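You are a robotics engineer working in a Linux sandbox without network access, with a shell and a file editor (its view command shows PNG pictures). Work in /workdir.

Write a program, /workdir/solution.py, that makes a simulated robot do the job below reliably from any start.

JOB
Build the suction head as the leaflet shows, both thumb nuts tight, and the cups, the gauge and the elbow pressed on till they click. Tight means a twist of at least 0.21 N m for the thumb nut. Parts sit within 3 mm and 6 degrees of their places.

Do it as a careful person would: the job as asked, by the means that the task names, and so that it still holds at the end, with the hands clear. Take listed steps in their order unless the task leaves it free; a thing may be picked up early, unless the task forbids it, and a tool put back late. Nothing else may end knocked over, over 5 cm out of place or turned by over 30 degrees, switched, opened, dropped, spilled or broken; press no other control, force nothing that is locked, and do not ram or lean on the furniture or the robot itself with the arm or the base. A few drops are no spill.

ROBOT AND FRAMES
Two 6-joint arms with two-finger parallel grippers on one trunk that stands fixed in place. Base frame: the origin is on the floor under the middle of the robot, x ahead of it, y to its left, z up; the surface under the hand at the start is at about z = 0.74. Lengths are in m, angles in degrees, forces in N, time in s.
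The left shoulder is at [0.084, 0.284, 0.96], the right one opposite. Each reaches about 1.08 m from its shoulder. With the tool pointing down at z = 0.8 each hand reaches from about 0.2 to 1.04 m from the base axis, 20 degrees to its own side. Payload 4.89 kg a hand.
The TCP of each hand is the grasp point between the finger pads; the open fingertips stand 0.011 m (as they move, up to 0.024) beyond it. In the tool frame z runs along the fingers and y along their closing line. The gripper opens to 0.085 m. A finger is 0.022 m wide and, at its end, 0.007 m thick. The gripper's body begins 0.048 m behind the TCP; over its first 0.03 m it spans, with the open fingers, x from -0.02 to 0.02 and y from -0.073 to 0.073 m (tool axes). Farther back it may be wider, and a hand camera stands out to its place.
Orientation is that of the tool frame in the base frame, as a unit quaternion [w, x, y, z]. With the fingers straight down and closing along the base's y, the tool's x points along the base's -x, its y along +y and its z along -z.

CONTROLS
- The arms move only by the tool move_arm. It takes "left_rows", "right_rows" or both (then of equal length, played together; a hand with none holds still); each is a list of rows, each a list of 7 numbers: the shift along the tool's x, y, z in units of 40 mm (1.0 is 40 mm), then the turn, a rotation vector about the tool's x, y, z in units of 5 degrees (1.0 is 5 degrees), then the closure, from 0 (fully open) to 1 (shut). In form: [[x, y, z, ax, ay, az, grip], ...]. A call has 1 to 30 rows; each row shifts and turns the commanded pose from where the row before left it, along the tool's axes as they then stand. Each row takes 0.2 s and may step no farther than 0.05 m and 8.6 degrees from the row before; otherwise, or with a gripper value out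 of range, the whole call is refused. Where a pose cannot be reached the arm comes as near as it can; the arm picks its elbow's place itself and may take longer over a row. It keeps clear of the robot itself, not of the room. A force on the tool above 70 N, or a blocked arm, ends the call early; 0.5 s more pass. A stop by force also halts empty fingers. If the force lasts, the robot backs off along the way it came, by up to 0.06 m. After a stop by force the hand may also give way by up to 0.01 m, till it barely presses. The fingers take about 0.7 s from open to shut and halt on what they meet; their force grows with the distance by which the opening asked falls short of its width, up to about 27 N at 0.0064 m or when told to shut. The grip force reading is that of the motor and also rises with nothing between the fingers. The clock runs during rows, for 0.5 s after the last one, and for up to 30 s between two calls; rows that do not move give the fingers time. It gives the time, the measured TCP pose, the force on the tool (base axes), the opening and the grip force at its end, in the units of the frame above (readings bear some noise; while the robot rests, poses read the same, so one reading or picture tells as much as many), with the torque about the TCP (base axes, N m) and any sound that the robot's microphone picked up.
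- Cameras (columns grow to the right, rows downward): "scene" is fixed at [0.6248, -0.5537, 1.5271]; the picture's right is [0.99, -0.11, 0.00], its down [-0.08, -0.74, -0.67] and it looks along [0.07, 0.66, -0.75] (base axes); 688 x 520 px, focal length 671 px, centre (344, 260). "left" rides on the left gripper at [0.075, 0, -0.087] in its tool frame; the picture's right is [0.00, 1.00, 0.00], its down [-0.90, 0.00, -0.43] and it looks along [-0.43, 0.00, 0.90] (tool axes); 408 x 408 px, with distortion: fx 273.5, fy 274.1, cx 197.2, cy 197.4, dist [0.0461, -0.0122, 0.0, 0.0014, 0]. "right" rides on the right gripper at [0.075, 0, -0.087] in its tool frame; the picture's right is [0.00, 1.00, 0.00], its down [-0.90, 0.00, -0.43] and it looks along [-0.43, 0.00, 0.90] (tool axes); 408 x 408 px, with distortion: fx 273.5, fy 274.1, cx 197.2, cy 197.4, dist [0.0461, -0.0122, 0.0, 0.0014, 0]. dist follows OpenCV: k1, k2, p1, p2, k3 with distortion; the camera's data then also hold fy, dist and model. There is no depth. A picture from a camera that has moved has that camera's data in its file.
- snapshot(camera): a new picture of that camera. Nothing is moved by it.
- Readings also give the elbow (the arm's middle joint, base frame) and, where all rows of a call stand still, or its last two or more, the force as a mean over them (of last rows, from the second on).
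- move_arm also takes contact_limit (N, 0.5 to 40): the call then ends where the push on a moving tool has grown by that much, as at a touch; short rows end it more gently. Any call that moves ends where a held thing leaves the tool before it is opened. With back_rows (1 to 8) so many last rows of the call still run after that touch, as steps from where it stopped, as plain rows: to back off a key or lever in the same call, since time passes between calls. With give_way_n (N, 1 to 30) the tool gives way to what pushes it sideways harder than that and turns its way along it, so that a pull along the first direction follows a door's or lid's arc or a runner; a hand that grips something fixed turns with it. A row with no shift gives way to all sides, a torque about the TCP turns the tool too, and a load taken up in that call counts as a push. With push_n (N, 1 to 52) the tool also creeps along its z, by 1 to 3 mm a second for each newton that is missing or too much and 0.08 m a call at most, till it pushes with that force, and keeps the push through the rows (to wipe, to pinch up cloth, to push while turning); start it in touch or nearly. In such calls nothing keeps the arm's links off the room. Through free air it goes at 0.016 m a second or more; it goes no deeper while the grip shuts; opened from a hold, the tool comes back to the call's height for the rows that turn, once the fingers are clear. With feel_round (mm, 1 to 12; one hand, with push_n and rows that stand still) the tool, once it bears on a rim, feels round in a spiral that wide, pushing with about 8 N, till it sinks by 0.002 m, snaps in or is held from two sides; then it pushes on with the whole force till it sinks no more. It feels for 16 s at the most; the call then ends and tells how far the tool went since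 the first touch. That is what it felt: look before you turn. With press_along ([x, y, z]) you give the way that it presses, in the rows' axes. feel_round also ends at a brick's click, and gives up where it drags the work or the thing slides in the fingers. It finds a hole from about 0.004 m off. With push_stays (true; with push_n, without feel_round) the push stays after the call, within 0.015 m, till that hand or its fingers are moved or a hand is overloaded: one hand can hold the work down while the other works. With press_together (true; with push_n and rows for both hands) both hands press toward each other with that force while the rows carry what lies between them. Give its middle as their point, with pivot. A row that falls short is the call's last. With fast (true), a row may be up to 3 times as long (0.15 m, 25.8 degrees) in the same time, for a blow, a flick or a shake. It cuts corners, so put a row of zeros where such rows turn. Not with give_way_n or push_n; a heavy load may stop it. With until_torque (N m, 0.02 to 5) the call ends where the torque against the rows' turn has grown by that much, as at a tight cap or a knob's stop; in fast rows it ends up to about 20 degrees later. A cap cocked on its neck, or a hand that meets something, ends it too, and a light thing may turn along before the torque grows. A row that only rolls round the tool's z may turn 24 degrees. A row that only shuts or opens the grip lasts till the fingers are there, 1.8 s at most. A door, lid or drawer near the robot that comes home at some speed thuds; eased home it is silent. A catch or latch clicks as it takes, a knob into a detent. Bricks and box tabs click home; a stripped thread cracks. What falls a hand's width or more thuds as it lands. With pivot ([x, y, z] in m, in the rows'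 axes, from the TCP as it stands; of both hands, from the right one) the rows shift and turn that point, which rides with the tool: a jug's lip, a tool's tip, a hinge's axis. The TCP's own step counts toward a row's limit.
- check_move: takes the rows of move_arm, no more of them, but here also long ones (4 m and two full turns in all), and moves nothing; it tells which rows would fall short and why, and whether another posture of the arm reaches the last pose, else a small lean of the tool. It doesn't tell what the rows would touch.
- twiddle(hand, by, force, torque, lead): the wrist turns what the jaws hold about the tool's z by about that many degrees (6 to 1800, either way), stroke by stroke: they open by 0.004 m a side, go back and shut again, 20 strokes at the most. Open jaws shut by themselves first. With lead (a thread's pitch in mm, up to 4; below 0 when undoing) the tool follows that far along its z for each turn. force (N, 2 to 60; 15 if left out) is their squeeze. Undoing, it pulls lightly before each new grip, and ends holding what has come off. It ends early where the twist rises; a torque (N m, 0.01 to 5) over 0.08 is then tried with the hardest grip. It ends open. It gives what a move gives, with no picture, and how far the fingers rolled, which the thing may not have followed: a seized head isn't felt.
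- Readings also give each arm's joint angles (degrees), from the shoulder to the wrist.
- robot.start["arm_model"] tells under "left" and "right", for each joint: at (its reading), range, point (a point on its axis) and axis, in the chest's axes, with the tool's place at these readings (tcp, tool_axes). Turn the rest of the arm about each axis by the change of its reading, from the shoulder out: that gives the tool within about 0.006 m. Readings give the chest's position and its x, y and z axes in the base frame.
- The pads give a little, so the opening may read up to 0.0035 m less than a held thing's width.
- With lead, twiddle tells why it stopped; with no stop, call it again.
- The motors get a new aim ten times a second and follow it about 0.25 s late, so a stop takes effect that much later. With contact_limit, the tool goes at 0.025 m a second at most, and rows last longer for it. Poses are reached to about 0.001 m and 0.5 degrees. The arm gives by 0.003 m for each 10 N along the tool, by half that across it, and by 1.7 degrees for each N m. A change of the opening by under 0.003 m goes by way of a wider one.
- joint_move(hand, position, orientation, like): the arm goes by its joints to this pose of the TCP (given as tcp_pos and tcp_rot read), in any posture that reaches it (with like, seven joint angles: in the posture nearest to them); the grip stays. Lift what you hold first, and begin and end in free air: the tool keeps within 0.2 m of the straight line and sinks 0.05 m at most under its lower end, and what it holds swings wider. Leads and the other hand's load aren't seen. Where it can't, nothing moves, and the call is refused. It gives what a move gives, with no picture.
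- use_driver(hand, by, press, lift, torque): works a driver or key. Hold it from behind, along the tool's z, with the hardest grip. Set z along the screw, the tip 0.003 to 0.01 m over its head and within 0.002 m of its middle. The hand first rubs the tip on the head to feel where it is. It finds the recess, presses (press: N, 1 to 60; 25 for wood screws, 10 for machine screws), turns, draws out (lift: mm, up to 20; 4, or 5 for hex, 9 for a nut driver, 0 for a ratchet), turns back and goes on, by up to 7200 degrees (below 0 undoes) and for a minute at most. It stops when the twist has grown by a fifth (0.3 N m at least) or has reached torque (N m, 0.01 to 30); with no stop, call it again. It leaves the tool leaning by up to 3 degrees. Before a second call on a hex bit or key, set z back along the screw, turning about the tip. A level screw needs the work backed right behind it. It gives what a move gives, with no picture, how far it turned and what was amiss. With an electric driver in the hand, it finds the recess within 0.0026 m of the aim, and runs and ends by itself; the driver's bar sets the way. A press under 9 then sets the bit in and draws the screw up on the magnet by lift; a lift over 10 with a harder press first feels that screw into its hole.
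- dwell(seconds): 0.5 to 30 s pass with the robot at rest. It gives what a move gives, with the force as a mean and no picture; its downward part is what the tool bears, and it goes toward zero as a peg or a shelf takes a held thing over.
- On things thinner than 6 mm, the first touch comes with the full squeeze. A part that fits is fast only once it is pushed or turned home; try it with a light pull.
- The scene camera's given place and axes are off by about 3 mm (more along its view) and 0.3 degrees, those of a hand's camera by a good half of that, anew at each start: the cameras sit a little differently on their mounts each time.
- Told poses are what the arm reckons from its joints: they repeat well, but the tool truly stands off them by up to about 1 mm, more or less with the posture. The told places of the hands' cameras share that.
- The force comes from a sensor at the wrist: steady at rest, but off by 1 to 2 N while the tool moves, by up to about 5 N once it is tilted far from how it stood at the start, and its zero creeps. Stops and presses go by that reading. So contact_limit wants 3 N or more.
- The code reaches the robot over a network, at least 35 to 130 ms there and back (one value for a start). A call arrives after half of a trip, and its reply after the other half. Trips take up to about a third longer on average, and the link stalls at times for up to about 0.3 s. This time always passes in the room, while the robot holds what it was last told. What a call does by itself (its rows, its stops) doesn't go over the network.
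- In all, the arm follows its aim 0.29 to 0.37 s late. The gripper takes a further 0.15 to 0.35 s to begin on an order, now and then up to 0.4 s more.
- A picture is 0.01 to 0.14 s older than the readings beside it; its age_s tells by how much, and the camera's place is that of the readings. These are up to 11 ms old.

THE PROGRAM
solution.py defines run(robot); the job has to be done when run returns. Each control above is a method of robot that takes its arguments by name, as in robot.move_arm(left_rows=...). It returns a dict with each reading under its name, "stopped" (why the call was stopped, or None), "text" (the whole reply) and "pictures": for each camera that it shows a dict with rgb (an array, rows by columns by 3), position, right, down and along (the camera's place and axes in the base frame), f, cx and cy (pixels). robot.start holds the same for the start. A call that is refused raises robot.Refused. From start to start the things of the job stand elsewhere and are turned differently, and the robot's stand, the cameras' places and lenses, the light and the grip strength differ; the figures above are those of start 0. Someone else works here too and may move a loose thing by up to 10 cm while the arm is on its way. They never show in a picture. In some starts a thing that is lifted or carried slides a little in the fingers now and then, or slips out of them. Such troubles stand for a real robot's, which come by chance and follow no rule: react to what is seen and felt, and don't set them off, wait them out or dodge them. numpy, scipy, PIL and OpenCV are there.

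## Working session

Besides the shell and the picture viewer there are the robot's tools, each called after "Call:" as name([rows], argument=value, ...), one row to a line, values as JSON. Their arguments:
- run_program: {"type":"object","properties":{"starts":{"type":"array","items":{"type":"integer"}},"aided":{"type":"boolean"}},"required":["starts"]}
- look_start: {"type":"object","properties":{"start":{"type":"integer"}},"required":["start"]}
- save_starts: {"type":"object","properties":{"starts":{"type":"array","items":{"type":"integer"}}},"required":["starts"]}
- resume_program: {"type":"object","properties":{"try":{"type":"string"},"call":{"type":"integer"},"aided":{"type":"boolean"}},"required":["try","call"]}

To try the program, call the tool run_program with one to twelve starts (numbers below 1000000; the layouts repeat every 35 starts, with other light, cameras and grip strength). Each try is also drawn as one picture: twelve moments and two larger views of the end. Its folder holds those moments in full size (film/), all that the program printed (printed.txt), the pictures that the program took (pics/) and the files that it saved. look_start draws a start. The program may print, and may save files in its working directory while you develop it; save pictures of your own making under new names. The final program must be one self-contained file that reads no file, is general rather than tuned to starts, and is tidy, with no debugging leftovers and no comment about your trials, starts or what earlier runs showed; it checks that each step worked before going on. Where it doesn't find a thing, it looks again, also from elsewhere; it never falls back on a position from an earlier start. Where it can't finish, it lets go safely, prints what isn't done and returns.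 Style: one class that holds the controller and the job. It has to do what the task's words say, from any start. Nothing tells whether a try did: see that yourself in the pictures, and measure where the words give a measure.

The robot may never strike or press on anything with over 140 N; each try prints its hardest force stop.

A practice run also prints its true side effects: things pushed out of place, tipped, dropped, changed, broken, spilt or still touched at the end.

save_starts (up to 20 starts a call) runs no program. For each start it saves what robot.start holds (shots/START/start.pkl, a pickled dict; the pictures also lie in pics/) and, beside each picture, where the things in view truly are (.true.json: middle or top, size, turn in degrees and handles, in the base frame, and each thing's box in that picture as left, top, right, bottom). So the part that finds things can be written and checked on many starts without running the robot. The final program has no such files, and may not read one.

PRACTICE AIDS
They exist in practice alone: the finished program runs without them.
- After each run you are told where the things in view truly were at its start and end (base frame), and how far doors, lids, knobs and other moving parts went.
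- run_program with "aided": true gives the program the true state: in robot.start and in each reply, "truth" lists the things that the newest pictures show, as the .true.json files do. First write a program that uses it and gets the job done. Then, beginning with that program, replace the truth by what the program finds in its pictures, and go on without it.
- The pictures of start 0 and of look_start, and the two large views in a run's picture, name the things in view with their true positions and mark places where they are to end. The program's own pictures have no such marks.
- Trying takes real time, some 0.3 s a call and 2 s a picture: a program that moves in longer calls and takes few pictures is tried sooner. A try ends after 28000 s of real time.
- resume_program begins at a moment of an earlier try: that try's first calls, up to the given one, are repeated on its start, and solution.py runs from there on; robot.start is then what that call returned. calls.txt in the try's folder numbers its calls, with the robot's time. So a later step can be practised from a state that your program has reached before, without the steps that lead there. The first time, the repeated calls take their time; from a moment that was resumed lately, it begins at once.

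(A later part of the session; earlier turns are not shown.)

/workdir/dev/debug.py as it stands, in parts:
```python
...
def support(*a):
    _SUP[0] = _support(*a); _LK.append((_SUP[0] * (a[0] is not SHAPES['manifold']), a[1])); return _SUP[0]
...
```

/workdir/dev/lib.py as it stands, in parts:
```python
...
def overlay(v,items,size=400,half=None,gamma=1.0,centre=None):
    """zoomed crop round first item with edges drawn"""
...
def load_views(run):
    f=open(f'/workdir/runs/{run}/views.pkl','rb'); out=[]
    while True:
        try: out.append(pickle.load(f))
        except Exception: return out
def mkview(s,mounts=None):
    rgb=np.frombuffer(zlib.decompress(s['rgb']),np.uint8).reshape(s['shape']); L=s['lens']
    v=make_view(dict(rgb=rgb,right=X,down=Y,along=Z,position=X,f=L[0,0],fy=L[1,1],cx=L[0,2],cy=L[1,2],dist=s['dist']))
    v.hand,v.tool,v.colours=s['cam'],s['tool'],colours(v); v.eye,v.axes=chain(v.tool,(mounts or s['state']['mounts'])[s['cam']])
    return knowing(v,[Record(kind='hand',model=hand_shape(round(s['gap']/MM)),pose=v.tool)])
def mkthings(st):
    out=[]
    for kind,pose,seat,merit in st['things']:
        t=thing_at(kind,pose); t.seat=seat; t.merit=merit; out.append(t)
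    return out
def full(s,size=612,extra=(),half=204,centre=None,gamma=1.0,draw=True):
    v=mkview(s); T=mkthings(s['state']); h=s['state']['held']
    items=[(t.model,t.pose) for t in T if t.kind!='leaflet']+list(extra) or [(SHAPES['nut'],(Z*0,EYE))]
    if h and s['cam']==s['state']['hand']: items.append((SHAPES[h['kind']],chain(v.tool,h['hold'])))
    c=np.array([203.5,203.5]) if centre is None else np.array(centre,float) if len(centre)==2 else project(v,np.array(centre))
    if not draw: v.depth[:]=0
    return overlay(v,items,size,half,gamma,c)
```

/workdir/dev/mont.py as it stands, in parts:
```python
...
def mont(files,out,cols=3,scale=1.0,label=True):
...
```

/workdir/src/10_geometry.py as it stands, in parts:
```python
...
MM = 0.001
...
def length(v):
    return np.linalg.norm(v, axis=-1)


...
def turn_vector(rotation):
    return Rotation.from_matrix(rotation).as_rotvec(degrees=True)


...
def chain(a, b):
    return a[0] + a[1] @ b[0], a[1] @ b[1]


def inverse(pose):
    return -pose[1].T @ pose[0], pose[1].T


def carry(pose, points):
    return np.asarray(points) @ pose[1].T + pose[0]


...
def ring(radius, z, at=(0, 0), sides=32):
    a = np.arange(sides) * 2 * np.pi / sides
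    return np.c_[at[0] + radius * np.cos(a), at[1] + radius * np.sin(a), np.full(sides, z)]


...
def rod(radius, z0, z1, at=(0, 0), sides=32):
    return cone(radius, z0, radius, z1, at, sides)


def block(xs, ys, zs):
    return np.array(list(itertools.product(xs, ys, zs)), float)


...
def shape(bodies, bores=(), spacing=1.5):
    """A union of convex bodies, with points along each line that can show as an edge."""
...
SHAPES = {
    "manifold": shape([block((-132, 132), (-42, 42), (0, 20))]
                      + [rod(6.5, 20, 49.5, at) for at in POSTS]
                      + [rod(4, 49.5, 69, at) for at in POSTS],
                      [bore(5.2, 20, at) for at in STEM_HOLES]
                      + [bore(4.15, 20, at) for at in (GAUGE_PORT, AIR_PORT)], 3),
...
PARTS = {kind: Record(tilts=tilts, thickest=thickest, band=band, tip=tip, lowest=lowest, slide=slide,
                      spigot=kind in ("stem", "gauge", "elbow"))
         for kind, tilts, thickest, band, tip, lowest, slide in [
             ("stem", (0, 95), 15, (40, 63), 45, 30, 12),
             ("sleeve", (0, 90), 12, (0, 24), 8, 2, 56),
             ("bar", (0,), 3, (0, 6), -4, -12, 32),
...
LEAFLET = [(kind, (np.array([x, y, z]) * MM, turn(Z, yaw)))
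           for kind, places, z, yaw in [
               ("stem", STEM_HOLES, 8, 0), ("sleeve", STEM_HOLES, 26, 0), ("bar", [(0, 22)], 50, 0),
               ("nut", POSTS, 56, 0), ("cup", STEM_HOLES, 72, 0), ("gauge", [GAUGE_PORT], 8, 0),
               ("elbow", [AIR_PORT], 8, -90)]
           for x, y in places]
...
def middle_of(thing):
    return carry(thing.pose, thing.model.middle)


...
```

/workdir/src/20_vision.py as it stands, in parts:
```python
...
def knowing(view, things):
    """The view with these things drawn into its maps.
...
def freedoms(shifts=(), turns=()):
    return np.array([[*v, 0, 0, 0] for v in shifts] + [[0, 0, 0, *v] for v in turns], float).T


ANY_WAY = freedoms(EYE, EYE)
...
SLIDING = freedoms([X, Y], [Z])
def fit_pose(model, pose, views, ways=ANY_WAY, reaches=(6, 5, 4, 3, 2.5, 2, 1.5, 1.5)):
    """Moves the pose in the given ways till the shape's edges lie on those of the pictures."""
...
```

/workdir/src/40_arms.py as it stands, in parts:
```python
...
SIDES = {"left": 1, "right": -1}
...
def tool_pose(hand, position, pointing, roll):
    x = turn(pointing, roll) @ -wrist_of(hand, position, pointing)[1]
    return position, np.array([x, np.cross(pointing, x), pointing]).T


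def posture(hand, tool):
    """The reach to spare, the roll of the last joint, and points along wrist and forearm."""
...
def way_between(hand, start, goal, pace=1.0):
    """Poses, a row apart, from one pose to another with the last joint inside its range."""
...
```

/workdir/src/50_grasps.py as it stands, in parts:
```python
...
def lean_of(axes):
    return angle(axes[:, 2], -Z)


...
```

```bash
cd /workdir && for s in 1 14 5; do awk '/STEP 16/,0' runs/016_start$s/log.txt | cut -c1-190 | sed 's/stopped in row [0-9]* ([a-z]* hand)://' | grep -v -E "picked|refit"; done
```

```text
[616 t1046 r862] == STEP 16 elbow
[620 t1052 r866]  examine v183 left elbow(0.52 [0.8788 0.4012 0.747 ] tilt90) [1.5 0.2 0. ] new: []
[620 t1052 r866]  move left cost 6.83 lean 50->40 open 0.042 to rack
[625 t1062 r871]   hold v184 d [0.25 0.2  0.3 ] [-0.  0. -0.] sup 0.56 gap 28.4
[628 t1068 r876]   hold v185 d [ 0.14 -0.03  0.16] [0. 0. 0.] sup 0.58 gap 28.4
[630 t1070 r877]   lined [-0.55 -0.32 15.96] [ 0.04 -0.21  0.02]
[631 t1073 r879]   lowered [0.55 0.08 1.36] [0.4, -0.2, 0.8] stop
[637 t1079 r883]  examine v188 left elbow(0.35 [0.7988 0.302  0.7655] tilt1) [0.4 0.7 0.4] new: []
[637 t1079 r883]  move left cost 0.16 lean 1->0 open 0.028 to seat
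[642 t1088 r888]   hold v189 d [-0.45 -0.    0.  ] [-0. -0. -0.] sup 0.40 gap 14.8
[645 t1094 r891]   hold v190 d [-0.    0.61 -0.45] [-0. -0. -0.] sup 0.48 gap 14.8
[647 t1096 r892]   lined [ 0.77 -0.79 15.86] [-0.12  0.08 -0.  ]
[648 t1098 r894]   lowered [ 1.17  0.21 10.86] [-0.1, 1.3, -1.0] stop
[649 t1100 r897]    play {'push_n': 8, 'feel_round': 4} went [-0.2  0.2 -9.5] F [-0.3, 1.1, 0.9] M 0.05  it sank and bears again, or is held from two sides; the 
[653 t1104 r900]  INSPECT v191+1 elbow 0.50 [-0.  -0.1  3.5] True
[658 t1110 r903]   hold v193 d [ 0.07  0.49 -0.  ] [0. 0. 0.] sup 0.49 gap 14.8
[660 t1113 r906]   lift held down
[661 t1116 r909]    play {'push_n': 12} went [0. 0. 0.] F [-4.0, 2.9, 12.5] M 0.03  []
[662 t1118 r912]    play {'push_n': 25} went [-0.1  0.  -0.1] F [-8.2, 4.6, 25.0] M 0.03  []
[663 t1120 r915]    play {'push_n': 40} went [ 1.6  0.2 -7. ] F [-6.9, 3.9, 34.6] M 0.0  []
[664 t1121 r916]    play {'push_n': 52} went [ 0.3 -0.4 -3. ] F [-4.7, 1.1, 4.4] M 0.05  the force on the tool passed its limit at 70 N (the readings are from af
[665 t1126 r920]    play {'contact_limit': 4.5} went [ 0.3  0.5 21.9] F [-0.5, 0.7, -1.1] M 0.01  ['heard: pop']
[665 t1126 r920] TROUBLE v194 pres0.48 RuntimeError: the elbow did not click ['install', 'advance', 'fasten', 'press_home']
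[669 t1133 r924]   hold v194 d [0. 0. 0.] [0. 0. 0.] sup 0.20 gap 14.8
[671 t1135 r925]   lined [-0.08  0.46 16.55] [-0.12 -0.22 -0.14]
[672 t1137 r927]   lowered [-0.27  0.26  4.95] [-0.1, 0.7, 0.5] stop
[673 t1140 r930]    play {'push_n': 12} went [  1.6   0.2 -11.6] F [0.0, 2.1, 9.7] M 0.03  []
[674 t1142 r933]    play {'push_n': 25} went [ 0.   0.  -0.1] F [-4.3, 4.0, 24.6] M 0.04  []
[675 t1144 r936]    play {'push_n': 40} went [ 0.  -0.1  0. ] F [-9.0, 6.4, 40.6] M 0.05  []
[676 t1147 r940]    play {'push_n': 52} went [0.1 0.  0. ] F [-11.9, 7.5, 51.7] M 0.04  []
[678 t1149 r943]   lift held down
[682 t1153 r946]  INSPECT v195+1 elbow 0.48 [-0.  -0.3  2.1] True
[683 t1157 r948] END
[493 t813 r691] == STEP 16 elbow
[497 t817 r694]  examine v135 left elbow(0.50 [ 0.7057 -0.0227  0.747 ] tilt90) [0.5 0.1 0. ] new: []
[497 t817 r694]  move right cost 6.31 lean 60->30 open 0.042 to rack
[504 t832 r701]   hold v136 d [ 0.2  -0.3   0.35] [-0.  0.  0.] sup 0.52 gap 28.3
[507 t839 r705]   hold v137 d [ 0.26 -0.13  0.46] [ 0. -0. -0.] sup 0.53 gap 28.3
[509 t841 r707]   lined [-0.48  0.49 15.86] [-0.29  0.2   0.14]
[510 t843 r708]   lowered [-0.1   0.36  0.9 ] [-1.8, -0.9, 4.2] 
[516 t849 r713]  examine v140 right elbow(0.51 [0.7713 0.0831 0.7638] tilt0) [ 0.2  0.2 -0.9] new: []
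[516 t849 r713]  move right cost 0.14 lean 0->0 open 0.028 to seat
[521 t858 r717]   hold v141 d [-0.86 -0.21 -0.  ] [ 0. -0. -0.] sup 0.40 gap 15.1
[524 t864 r721]   hold v142 d [ 0.    0.04 -0.32] [ 0. -0. -0.] sup 0.47 gap 15.1
[526 t866 r723]   lined [ 0.38  0.6  15.52] [0.01 0.09 0.11]
[527 t868 r725]   lowered [1.35 0.12 9.13] [3.3, 0.6, -1.0] stop
[528 t871 r729]    play {'push_n': 8, 'feel_round': 4} went [ 0.1 -0.1 -9.7] F [0.5, 0.4, 1.1] M 0.01  it sank and bears again, or is held from two sides; the c
[532 t875 r732]  INSPECT v143+1 elbow 0.59 [ 0.  -0.1  0.7] True
[533 t879 r733] END
[551 t922 r799] == STEP 16 elbow
[555 t926 r802]  examine v147 left elbow(0.52 [0.5243 0.0053 0.747 ] tilt90) [-0.6 -0.2  0. ] new: []
[555 t926 r802]  move left cost 6.32 lean 60->30 open 0.042 to rack
[560 t935 r807]   hold v148 d [0.1  0.04 0.18] [ 0. -0. -0.] sup 0.56 gap 28.3
[563 t942 r811]   hold v149 d [0.35 0.02 0.61] [0. 0. 0.] sup 0.56 gap 28.3
[565 t944 r812]   lined [-0.55 -0.2  15.48] [-0.25  0.01  0.02]
[566 t946 r814]   lowered [ 0.73 -0.96  1.02] [-0.4, -1.1, 4.7] 
[572 t953 r818]  examine v152 left elbow(0.36 [0.6237 0.2826 0.7649] tilt3) [0.1 0.2 0.1] new: []
[572 t953 r818]  move left cost 0.14 lean 3->0 open 0.028 to seat
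[577 t962 r823]   hold v153 d [-0.69 -0.17  0.  ] [ 0.  0. -0.] sup 0.39 gap 15.1
[580 t966 r826]   hold v154 d [-0.    0.4  -0.44] [-0. -0. -0.] sup 0.43 gap 15.1
[582 t969 r827]   lined [ 0.47  0.09 16.65] [-0.2   0.07  0.03]
[583 t971 r830]    play {'contact_limit': 5} went [  0.7  -0.4 -15.6] F [2.7, -0.7, -0.5] M -0.02  the force on the tool changed by as much as was asked; the com
[583 t971 r830]   lowered [ 1.06 -0.46  1.04] [2.7, -0.7, -0.5] stop
[587 t975 r833]  INSPECT v155+1 elbow 0.55 [0.  0.1 3.9] True
[592 t981 r836]   hold v157 d [-0.15  0.38  0.  ] [ 0. -0. -0.] sup 0.52 gap 15.1
[594 t983 r839]   lift held down
[595 t986 r842]    play {'push_n': 12} went [ 0.1 -0.1 -0.1] F [-2.4, 1.2, 11.3] M -0.04  []
[596 t988 r844]    play {'push_n': 25} went [-0.1  0.   0. ] F [-5.8, 3.4, 24.2] M -0.03  []
[597 t990 r847]    play {'push_n': 40} went [  1.9  -0.6 -12. ] F [-4.2, 3.0, 38.1] M -0.01  []
[598 t993 r851]    play {'push_n': 52} went [ 0.1 -0.1  0. ] F [-7.7, 4.7, 50.9] M 0.0  []
[600 t995 r853]    play {'contact_limit': 10} went [-0.3  0.2 -0.4] F [2.8, -1.8, 0.6] M -0.05  ['heard: pop']
[600 t995 r853]   lift held down
[604 t999 r856]  INSPECT v158+1 elbow 0.52 [0.1 0.4 1.2] True
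[605 t1003 r858] END
```

```bash
cd /workdir && cat > /tmp/t.py <<'EOF'
exec(open('/workdir/dev/plan.py').read())
ims=[];lab=[]
for run,ns in (('016_start1',(185,187,190,191)),('016_start14',(137,139,142,143))):
    S=load_views(run)
    for n in ns:
        s=S[n]; v=mkview(s); h=s['state']['held']; T=mkthings(S[n+1 if n+1<len(S) else n]['state'])
        if h: p=chain(v.tool,h['hold'])
        elif n==ns[-1]: p=chain([t for t in T if t.kind=='manifold'][0].pose,LEAFLET[16][1])
        else: p=[t for t in T if t.kind=='elbow'][0].pose
        ims.append(overlay(v,[(SHAPES['elbow'],p)],330,gamma=0.8)); lab.append(f'{run}:{n}')
mont(ims,'/workdir/v/a.png',4,1,lab)
EOF
python /tmp/t.py
```

```text
(no output)
```

View /workdir/v/a.png

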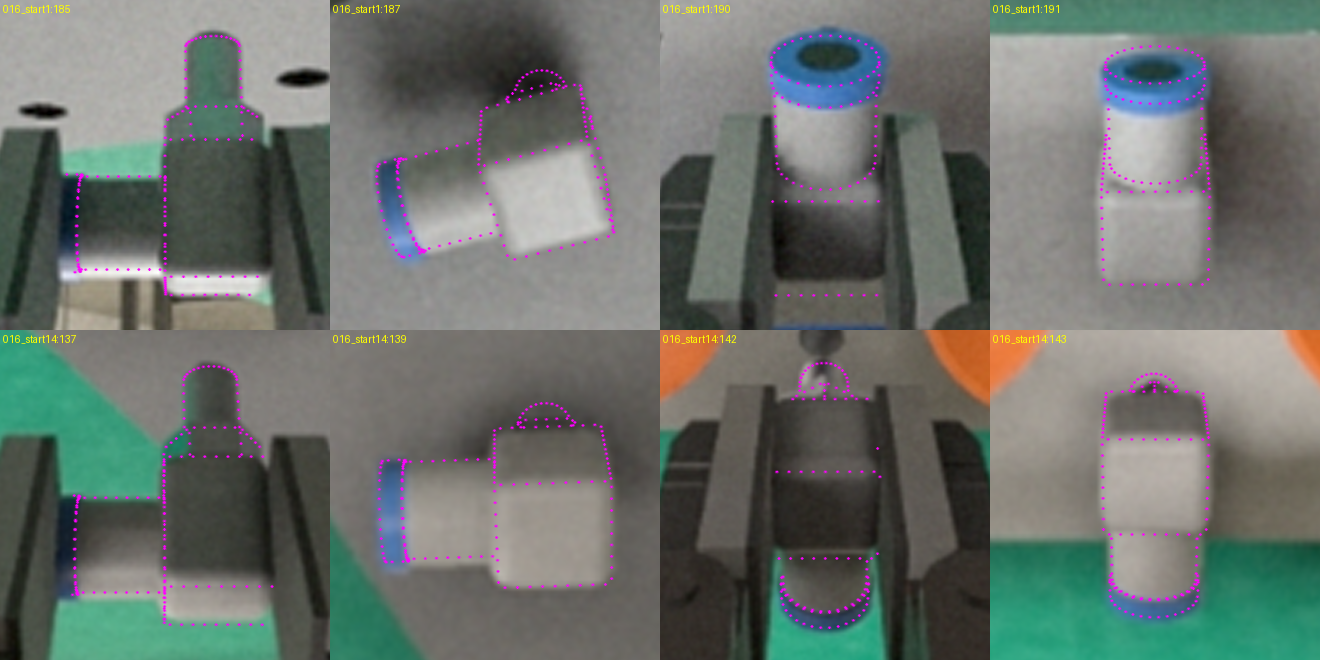

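```bash
cd /workdir && cat > /tmp/t.py <<'EOF'
exec(open('/workdir/dev/plan.py').read())
import re
groups=[]
for st in (1,14,5,2,22):
    run=f'016_start{st}'; S=load_views(run); txt=open(f'/workdir/runs/{run}/log.txt').read().split('STEP 16')[1]
    ex=[int(x) for x in re.findall(r'examine v(\d+)',txt)]
    for n in ex:
        p=[t for t in mkthings(S[n]['state']) if t.kind=='elbow'][0].pose; T=[t for t in mkthings(S[n]['state']) if t.kind!='elbow']
        groups.append(['ex',p,[knowing(mkview(S[k]),T) for k in (n-2,n-1,n) if S[k]['cam']==S[n-1]['cam']],ANY_WAY])
        s=S[n+2]; v=mkview(s); groups.append(['hold',chain(v.tool,s['state']['held']['hold']),[v],freedoms(EYE)])
    n=int(re.search(r'INSPECT v(\d+)',txt)[1]); T=[t for t in mkthings(S[n]['state']) if t.kind!='elbow']; v=mkview(S[n]); M=[t for t in T if t.kind=='manifold'][0]
    M.pose=fit_pose(M.model,M.pose,[knowing(v,[t for t in T if t is not M])],SLIDING)
    groups.append(['seat',chain(M.pose,LEAFLET[16][1]),[knowing(v,T)],freedoms([X,Y])])
P=dict(a=6.7,top=34.7,bot=17,oz=26.5,r1=6.4,r2=6.9,x0=18.5,x1=21.3,bore=4,hexr=7)
def mk(p):
    q=Record(**p)
    return shape([rod(4,0.5,12),rod(q.hexr,12,q.bot,sides=6),block((-q.a,q.a),(-q.a,q.a),(q.bot,q.top)),rod(q.r1,q.a,q.x0,(q.oz,0))[:,::-1],rod(q.r2,q.x0,q.x1,(q.oz,0))[:,::-1]],[(ring(q.bore,q.x1,(q.oz,0),20)[:,::-1],X)])
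def score(p,keep=False):
    m=mk(p); t=[]
    for g in groups:
        pose=fit_pose(m,g[1],g[2],g[3],(4,3,2,1.5) if keep else (2.5,1.5)); t.append(support(m,pose,g[2]))
        if keep: print(g[0],((pose[0]-g[1][0])/MM).round(1),round(t[-1],2),end='; '); g[1]=pose
    return np.mean(t)
print('old',np.mean([support(SHAPES['elbow'],fit_pose(SHAPES['elbow'],g[1],g[2],g[3]),g[2]) for g in groups]))
score(P,True); best=score(P)
for step in (.4,.2,.2):
    for k in P:
        for d in (step,-step):
            Q=dict(P); Q[k]=round(Q[k]+d,2); s=score(Q)
            if s>best: best,P=s,Q; break
    print('\n',best,P)
EOF
time python /tmp/t.py
```

```text
Traceback (most recent call last):
  File "/tmp/t.py", line 10, in <module>
    s=S[n+2]; v=mkview(s); groups.append(['hold',chain(v.tool,s['state']['held']['hold']),[v],freedoms(EYE)])
                                                              ~~~~~~~~~~~~~~~~~~^^^^^^^^
TypeError: 'NoneType' object is not subscriptable

real	0m2.858s
user	0m4.549s
sys	0m0.362s
```

```bash
cd /workdir && sed -i "s/s=S\[n+2\]; v=mkview(s);/s=[x for x in S[n+2:] if x['state']['held']][0]; v=mkview(s);/" /tmp/t.py && time OMP_NUM_THREADS=1 python /tmp/t.py
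```

```text
old 0.5402956718259316
ex [ 0.2 -0.2 -0.5] 0.58; hold [0.6 1.1 0.3] 0.47; ex [-0.2  1.6  0.3] 0.56; hold [-1.7  0.5  2.5] 0.64; seat [ 0.7 -0.1  0. ] 0.46; ex [-0.2 -0.2  0. ] 0.61; hold [ 0.2 -0.2 -0.3] 0.47; ex [-0.3 -1.2  0.7] 0.55; hold [-1.5 -0.   1.7] 0.54; seat [ 0.1 -0.   0. ] 0.59; ex [-0.1 -0.1  0.2] 0.61; hold [ 0.1 -0.1 -0.4] 0.5; ex [ 0.2 -0.8  0.5] 0.58; hold [-1.   0.7  1.7] 0.65; seat [ 0.7 -0.2  0. ] 0.58; ex [-0.3 -0.   0.2] 0.51; hold [-0.3  0.5 -1.1] 0.47; ex [-0.  -0.   0.6] 0.56; hold [-0.3  0.1  0. ] 0.48; ex [-0.1 -1.1  0.7] 0.5; hold [ 1.3  0.1 -1.7] 0.5; seat [ 0.7 -0.2  0. ] 0.36; ex [-0.5  0.1  0.9] 0.65; hold [-0.4 -0.5 -0.4] 0.47; ex [0.4 1.1 1.8] 0.62; hold [-0.8  0.3  1.3] 0.6; seat [ 0.8 -0.2  0. ] 0.6; 
 0.6147526579263604 {'a': 7.1, 'top': 34.3, 'bot': 17, 'oz': 26.9, 'r1': 6.4, 'r2': 6.9, 'x0': 18.1, 'x1': 21.3, 'bore': 3.6, 'hexr': 7.4}

 0.6234567906907488 {'a': 7.1, 'top': 34.3, 'bot': 17.2, 'oz': 27.1, 'r1': 6.6, 'r2': 6.9, 'x0': 18.1, 'x1': 21.1, 'bore': 3.8, 'hexr': 7.2}

 0.624053283633904 {'a': 7.1, 'top': 34.5, 'bot': 17.2, 'oz': 27.1, 'r1': 6.6, 'r2': 6.9, 'x0': 18.1, 'x1': 21.1, 'bore': 3.8, 'hexr': 7.2}
real	0m13.294s
user	0m13.018s
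sys	0m0.268s
```

```bash
cd /workdir && grep -h -m1 "row 1[68]" runs/016_start8/log.txt runs/016_start22/log.txt | cut -c1-250; awk '/STEP 8/,/STEP 10/' runs/016_start8/log.txt | cut -c1-170 | sed 's/stopped in row [0-9]* ([a-z]* hand)://' | awk '!/refit/ || NR<36'; awk '/STEP 9/,/STEP 10/' runs/016_start5/log.txt | cut -c1-190 | sed -n 6,16p;  awk '/STEP 9/,/STEP 10/' runs/016_start1/log.txt | cut -c1-170 | head -24
```

```text
[383 t655 r530] TROUBLE v117 pres0.15 Refused: row 16 steps farther than a row can; nothing moved ['install', 'advance', 'fetch', 'use', 'travel', 'follow', 'play', 'f', 'call', '_answer']
[208 t338 r266] TROUBLE v68 pres0.01 Refused: row 18 steps farther than a row can; nothing moved ['install', 'advance', 'fetch', 'use', 'travel', 'follow', 'play', 'f', 'call', '_answer']
[208 t355 r286] == STEP 8 bar
[215 t369 r294]  examine bar v72 bar(1.00 [0.9858 0.0999 0.7564] tilt0) 0.75
[215 t369 r295]  move left cost 6.26 lean 16->16 open 0.038 to seat
[220 t378 r300]   hold v73 d [-0.39 -0.73  0.02] [-0.3 -0.   0.4] sup 0.71 gap 24.4
[220 t378 r300]   picked pres 0.77 [ 0.5 -0.9 -0.2]
[223 t383 r303]   hold v74 d [-0.01  0.17 -0.05] [-0.   0.  -0.1] sup 0.69 gap 24.4
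[223 t383 r303]   refit v74 manifold [ 0.19 -0.  ] 0.1 sup 0.66
[225 t385 r304]   lined [ 0.12 -0.02 35.69] [-0.08 -0.04  0.01]
[226 t390 r308]   lowered [-0.19 -0.14 -0.55] [0.9, 0.1, 3.0] 
[230 t394 r311]   refit v75 manifold [0.31 0.07] 0.05 sup 0.80
[230 t394 r311]  INSPECT v75+1 bar 0.85 [-0.1  0.  -0.9] False
[230 t394 r311] == STEP 9 nut
[237 t409 r318]  examine v78 right nut(0.37 [ 0.904  -0.1104  0.7563] tilt6) [-0.2  0.2  0.8] new: []
[237 t409 r319]  move right cost 0.08 lean 1->5 open 0.042 to table
[242 t417 r324]   hold v79 d [-0.12  0.14  0.  ] [-0.  0. -0.] sup 0.61 gap 27.7
[242 t417 r324]   picked pres 0.71 [-0.1 -0.1  0.5]
[245 t425 r328]   lowered [0.18 0.27 0.4 ] [-0.2, -0.2, 0.4] stop
[251 t431 r333]  examine v82 right nut(0.39 [ 0.7797 -0.0401  0.7475] tilt0) [-0.4 -0.4 -0.4] new: []
[251 t431 r333]  move left cost 0.01 lean 0->0 open 0.042 to seat
[254 t441 r338] TROUBLE v83 pres0.00 RuntimeError: the nut has been moved ['install', 'advance', 'fetch', 'pick']
[260 t448 r342]  examine v85 left None None new: []
[260 t448 r342] TROUBLE v85 pres0.00 RuntimeError: no nut is where it can be taken ['install', 'advance', 'fetch']
[281 t467 r380] SURVEY v97 cup:0.64 cup:0.62 cup:0.60 cup:0.54 gauge:0.53 nut:0.46 elbow:0.46/90 nut:0.27 manifold(1.00 [0.8952 0.0721 0.7745] tilt0)
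[286 t496 r394]  examine v99 left nut(0.35 [0.7629 0.0479 0.7475] tilt0) [0.5 0.1 0. ] new: []
[286 t496 r394]  move left cost 0.15 lean 0->0 open 0.042 to seat
[288 t501 r396] TROUBLE v100 pres0.25 RuntimeError: the nut has been moved ['install', 'advance', 'fetch', 'pick']
[294 t508 r402]  examine v102 left nut(0.36 [0.7627 0.048  0.7475] tilt0) [-0.3  0.1  0. ] new: []
[294 t508 r402]  move left cost 0.19 lean 5->5 open 0.042 to seat
[299 t516 r407]   hold v103 d [-0.45 -0.41  0.04] [ 0. -0. -0.] sup 0.52 gap 28.1
[299 t516 r407]   picked pres 0.26 [ 1.   0.1 -0.2]
[302 t521 r411]   hold v104 d [-0.02 -0.   -0.19] [-0. -0. -0.] sup 0.63 gap 28.1
[302 t521 r411]   refit v104 manifold [-1.36  0.26] -1.24 sup 0.67
[304 t523 r412]   lined [ 0.02  0.47 16.79] [0.08 0.41 0.15]
[305 t525 r414]   lowered [-0.12 -0.27  7.39] [1.7, -0.8, 0.8] stop
[308 t530 r417]   refit v105 manifold [0.58 0.43] 0.11 sup 0.67
[360 t630 r507]    play {'fast': False, 'until_torque': 0.1} went [ 2.6  2.6 -0.8] F [-2.5, -0.3, -0.3] M -0.08  the torque grew by the amou
[376 t648 r526]   tighten True idle -0.00 [0.11, 0.12, 0.14, 0.2, 0.19, 0.23, 0.21, 0.25, 0.27, 0.36, 0.36]
[382 t655 r530]  INSPECT v115+2 nut 0.53 [-0.3  0.   0.1] True
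[382 t655 r530] == STEP 10 nut
[238 t371 r307]   hold v80 d [ 0.    0.07 -0.06] [ 0. -0.  0.] sup 0.70 gap 27.5
[238 t371 r307]   refit v80 manifold [-0.73  0.17] 0.04 sup 0.69
[240 t373 r309]   lined [ 0.42 -0.44 16.86] [ 0.22 -0.15  0.01]
[241 t375 r310]   lowered [-0.32 -0.47 10.96] [-1.2, -0.1, 1.2] stop
[242 t381 r318]    play {'push_n': 8, 'feel_round': 4} went [-0.2  0.  -4.9] F [-0.1, 0.0, 1.3] M -0.01 stopped in row 2 (right hand): it sank and bears again, or is held from two sides; the
[245 t386 r321]   refit v81 manifold [ 0.37 -0.45] 0.08 sup 0.56
[251 t398 r332]   refit v82 manifold [-5.75 -0.46] -0.24 sup 0.52
[257 t411 r345]   refit v83 manifold [-2.1   3.41] 0.94 sup 0.49
[263 t426 r361]   refit v84 manifold [ 1.83 -1.44] 1.13 sup 0.46
[269 t440 r377]   refit v85 manifold [-0.49 -1.87] -0.86 sup 0.58
[275 t450 r387]   refit v86 manifold [-0.   -0.01] -0.05 sup 0.56
[283 t477 r393] == STEP 9 nut
[287 t482 r397]  examine v99 right nut(0.36 [ 0.8981 -0.3241  0.7555] tilt0) [0.4 0.  0. ] new: []
[287 t482 r397]  move right cost 0.01 lean 0->0 open 0.042 to table
[292 t490 r402]   hold v100 d [-0.32 -0.13 -0.  ] [ 0. -0. -0.] sup 0.67 gap 27.2
[292 t490 r402]   picked pres 0.73 [-0.  -0.  -0.3]
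[294 t494 r405] TROUBLE v101 pres0.73 RuntimeError: the nut slipped out of the fingers ['install', 'advance', 'deliver', 'travel', 'follow', 'play']
[315 t514 r465] SURVEY v113 cup:0.70 cup:0.64 cup:0.63 nut:0.63 nut:0.50/35 elbow:0.49/90 cup:0.45 gauge:0.37/53 manifold(1.00 [0.811  0.0394 0.7745] tilt0)
[321 t552 r480]  examine v115 right nut(0.23 [ 0.8843 -0.2987  0.7555] tilt0) [ 0.4 -0.3  0. ] new: []
[321 t552 r481]  move right cost 0.13 lean 0->0 open 0.042 to table
[326 t562 r486]   hold v116 d [0.14 0.03 0.  ] [ 0. -0.  0.] sup 0.71 gap 27.2
[326 t562 r486]   picked pres 0.74 [ 0.2 -0.5 -0.8]
[329 t571 r492]   lowered [ 0.8  -1.01  0.  ] [0.0, 0.1, 0.3] stop
[335 t576 r497]  examine v119 right nut(0.36 [ 0.7009 -0.0006  0.7475] tilt0) [ 0.1  0.4 -0. ] new: []
[335 t576 r497]  move left cost 0.12 lean 0->0 open 0.042 to seat
[341 t592 r504]   hold v120 d [-0.37  0.17 -0.  ] [-0. -0.  0.] sup 0.57 gap 28.0
[341 t592 r504]   picked pres 0.73 [ 0.3 -0.5  0. ]
[344 t596 r506]   hold v121 d [-0.    0.1  -0.11] [-0.  0. -0.] sup 0.63 gap 28.0
[344 t596 r506]   refit v121 manifold [-4.03  0.05] -0.8 sup 0.75
[346 t598 r508]   lined [ 0.22  0.06 17.01] [-0.01  0.22 -0.21]
[347 t600 r510]   lowered [ 0.3  -0.09  7.71] [-0.6, -0.2, 0.8] stop
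[350 t604 r512]   refit v122 manifold [ 0.16 -0.23] 0.1 sup 0.68
[356 t617 r523]   refit v123 manifold [-0.45 -0.05] -0.03 sup 0.67
[362 t630 r533]   refit v124 manifold [ 0.34 -0.05] 0.08 sup 0.66
[368 t643 r544]   refit v125 manifold [0.26 0.03] 0.06 sup 0.68
```

```bash
cd /workdir && cat > /tmp/t.py <<'EOF'
exec(open('/workdir/dev/plan.py').read())
S=load_views('016_start5'); ims=[full(S[n],440) for n in (81,82,83)]
S=load_views('016_start8'); ims+=[full(S[n],440,half=90,centre=(0.7629,0.0479,0.7475),draw=0) for n in (98,99)]
S=load_views('016_start1'); ims+=[full(S[n],440,half=90,centre=(0.8843,-0.2987,0.7555),draw=0) for n in (114,)]
mont(ims,'/workdir/v/a.png',3,1,['5:81','5:82','5:83','8:98','8:99','1:114'])
EOF
python /tmp/t.py
```

```text
(no output)
```

View /workdir/v/a.png

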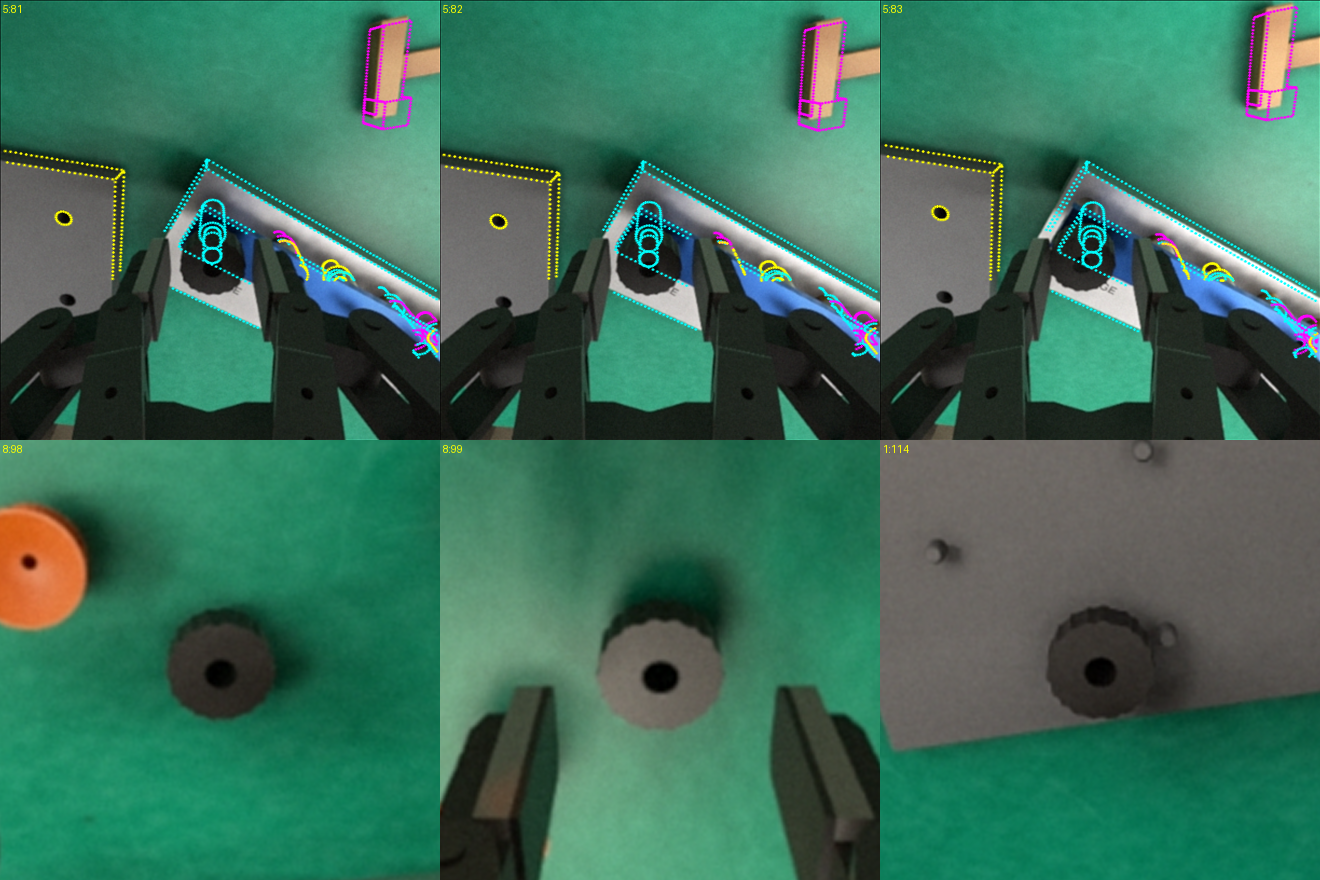

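```bash
cd /workdir && cat > /tmp/t.py <<'EOF'
exec(open('/workdir/dev/plan.py').read())
for run,n in (('016_start8',116),('016_start22',67)):
    s=load_views(run)[n]; hand=s['cam']; start=s['tool']; goal=tool_pose(hand,np.array([0.36,0.52*SIDES[hand],1.0]),-Z,0)
    w=[start]+way_between(hand,start,goal); print(hand,start[0],lean_of(start[1]),posture(hand,start).roll,posture(hand,start).spare)
    print([(round(length(b[0]-a[0]),3),round(length(turn_vector(a[1].T@b[1])),1)) for a,b in zip(w,w[1:])][-5:])
import re
for run in ('013_start30','016_start1','016_start2','016_start8'):
    S=load_views(run)
    for n in re.findall(r'SURVEY v(\d+)',open(f'/workdir/runs/{run}/log.txt').read())[1:7]:
        T=mkthings(S[int(n)]['state']); M=[t for t in T if t.kind=='manifold'][0]; cnt={}
        for t in T:
            cnt[t.kind]=cnt.get(t.kind,0)+1
            if t.kind in PARTS and cnt[t.kind]>sum(k==t.kind for k,_ in LEAFLET): print(run,n,t.kind,round(t.merit,2),middle_of(t),carry(inverse(M.pose),middle_of(t)))
EOF
python /tmp/t.py
```

```text
left [0.927  0.1877 0.8783] 0.11464966291293652 21.969101965209248 0.007847797618721564
[(0.042, 5.4), (0.042, 6.0), (0.042, 6.8), (0.042, 7.7), (0.042, 8.7)]
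left [0.8568 0.0584 0.853 ] 0.11457719958013496 26.0131127885361 0.03451205810767355
[(0.039, 6.0), (0.039, 6.6), (0.039, 7.3), (0.039, 8.0), (0.039, 8.7)]
013_start30 98 sleeve 0.35 [0.7341 0.1451 0.7689] [-0.1272  0.0306  0.0289]
013_start30 112 nut 0.4 [ 0.5667 -0.6515  0.7532] [ 0.6267 -0.2775  0.0132]
013_start30 140 gauge 0.34 [0.7284 0.1367 0.7822] [-0.1194  0.0239  0.0422]
016_start2 136 cup 1 [0.7844 0.0683 0.8239] [0.022  0.022  0.0839]
```

```bash
cd /workdir && cat > /tmp/t.py <<'EOF'
exec(open('/workdir/dev/plan.py').read())
m=shape([block((x-6,x+6),(-22,22),(0,14)) for x in (-78,78)]+[block((-78,78),(-6,6),(0,4))])
ims=[]
for run,ns in (('016_start8',(74,75,93)),('016_start5',(76,75,20))):
    S=load_views(run)
    for n in ns:
        r=[t for t in mkthings(S[n]['state']) if t.kind=='rest'][0]
        ims.append(overlay(mkview(S[n]),[(m,r.pose)],420))
mont(ims,'/workdir/v/a.png',3,1,list('abcdef'))
EOF
python /tmp/t.py
```

```text
(no output)
```

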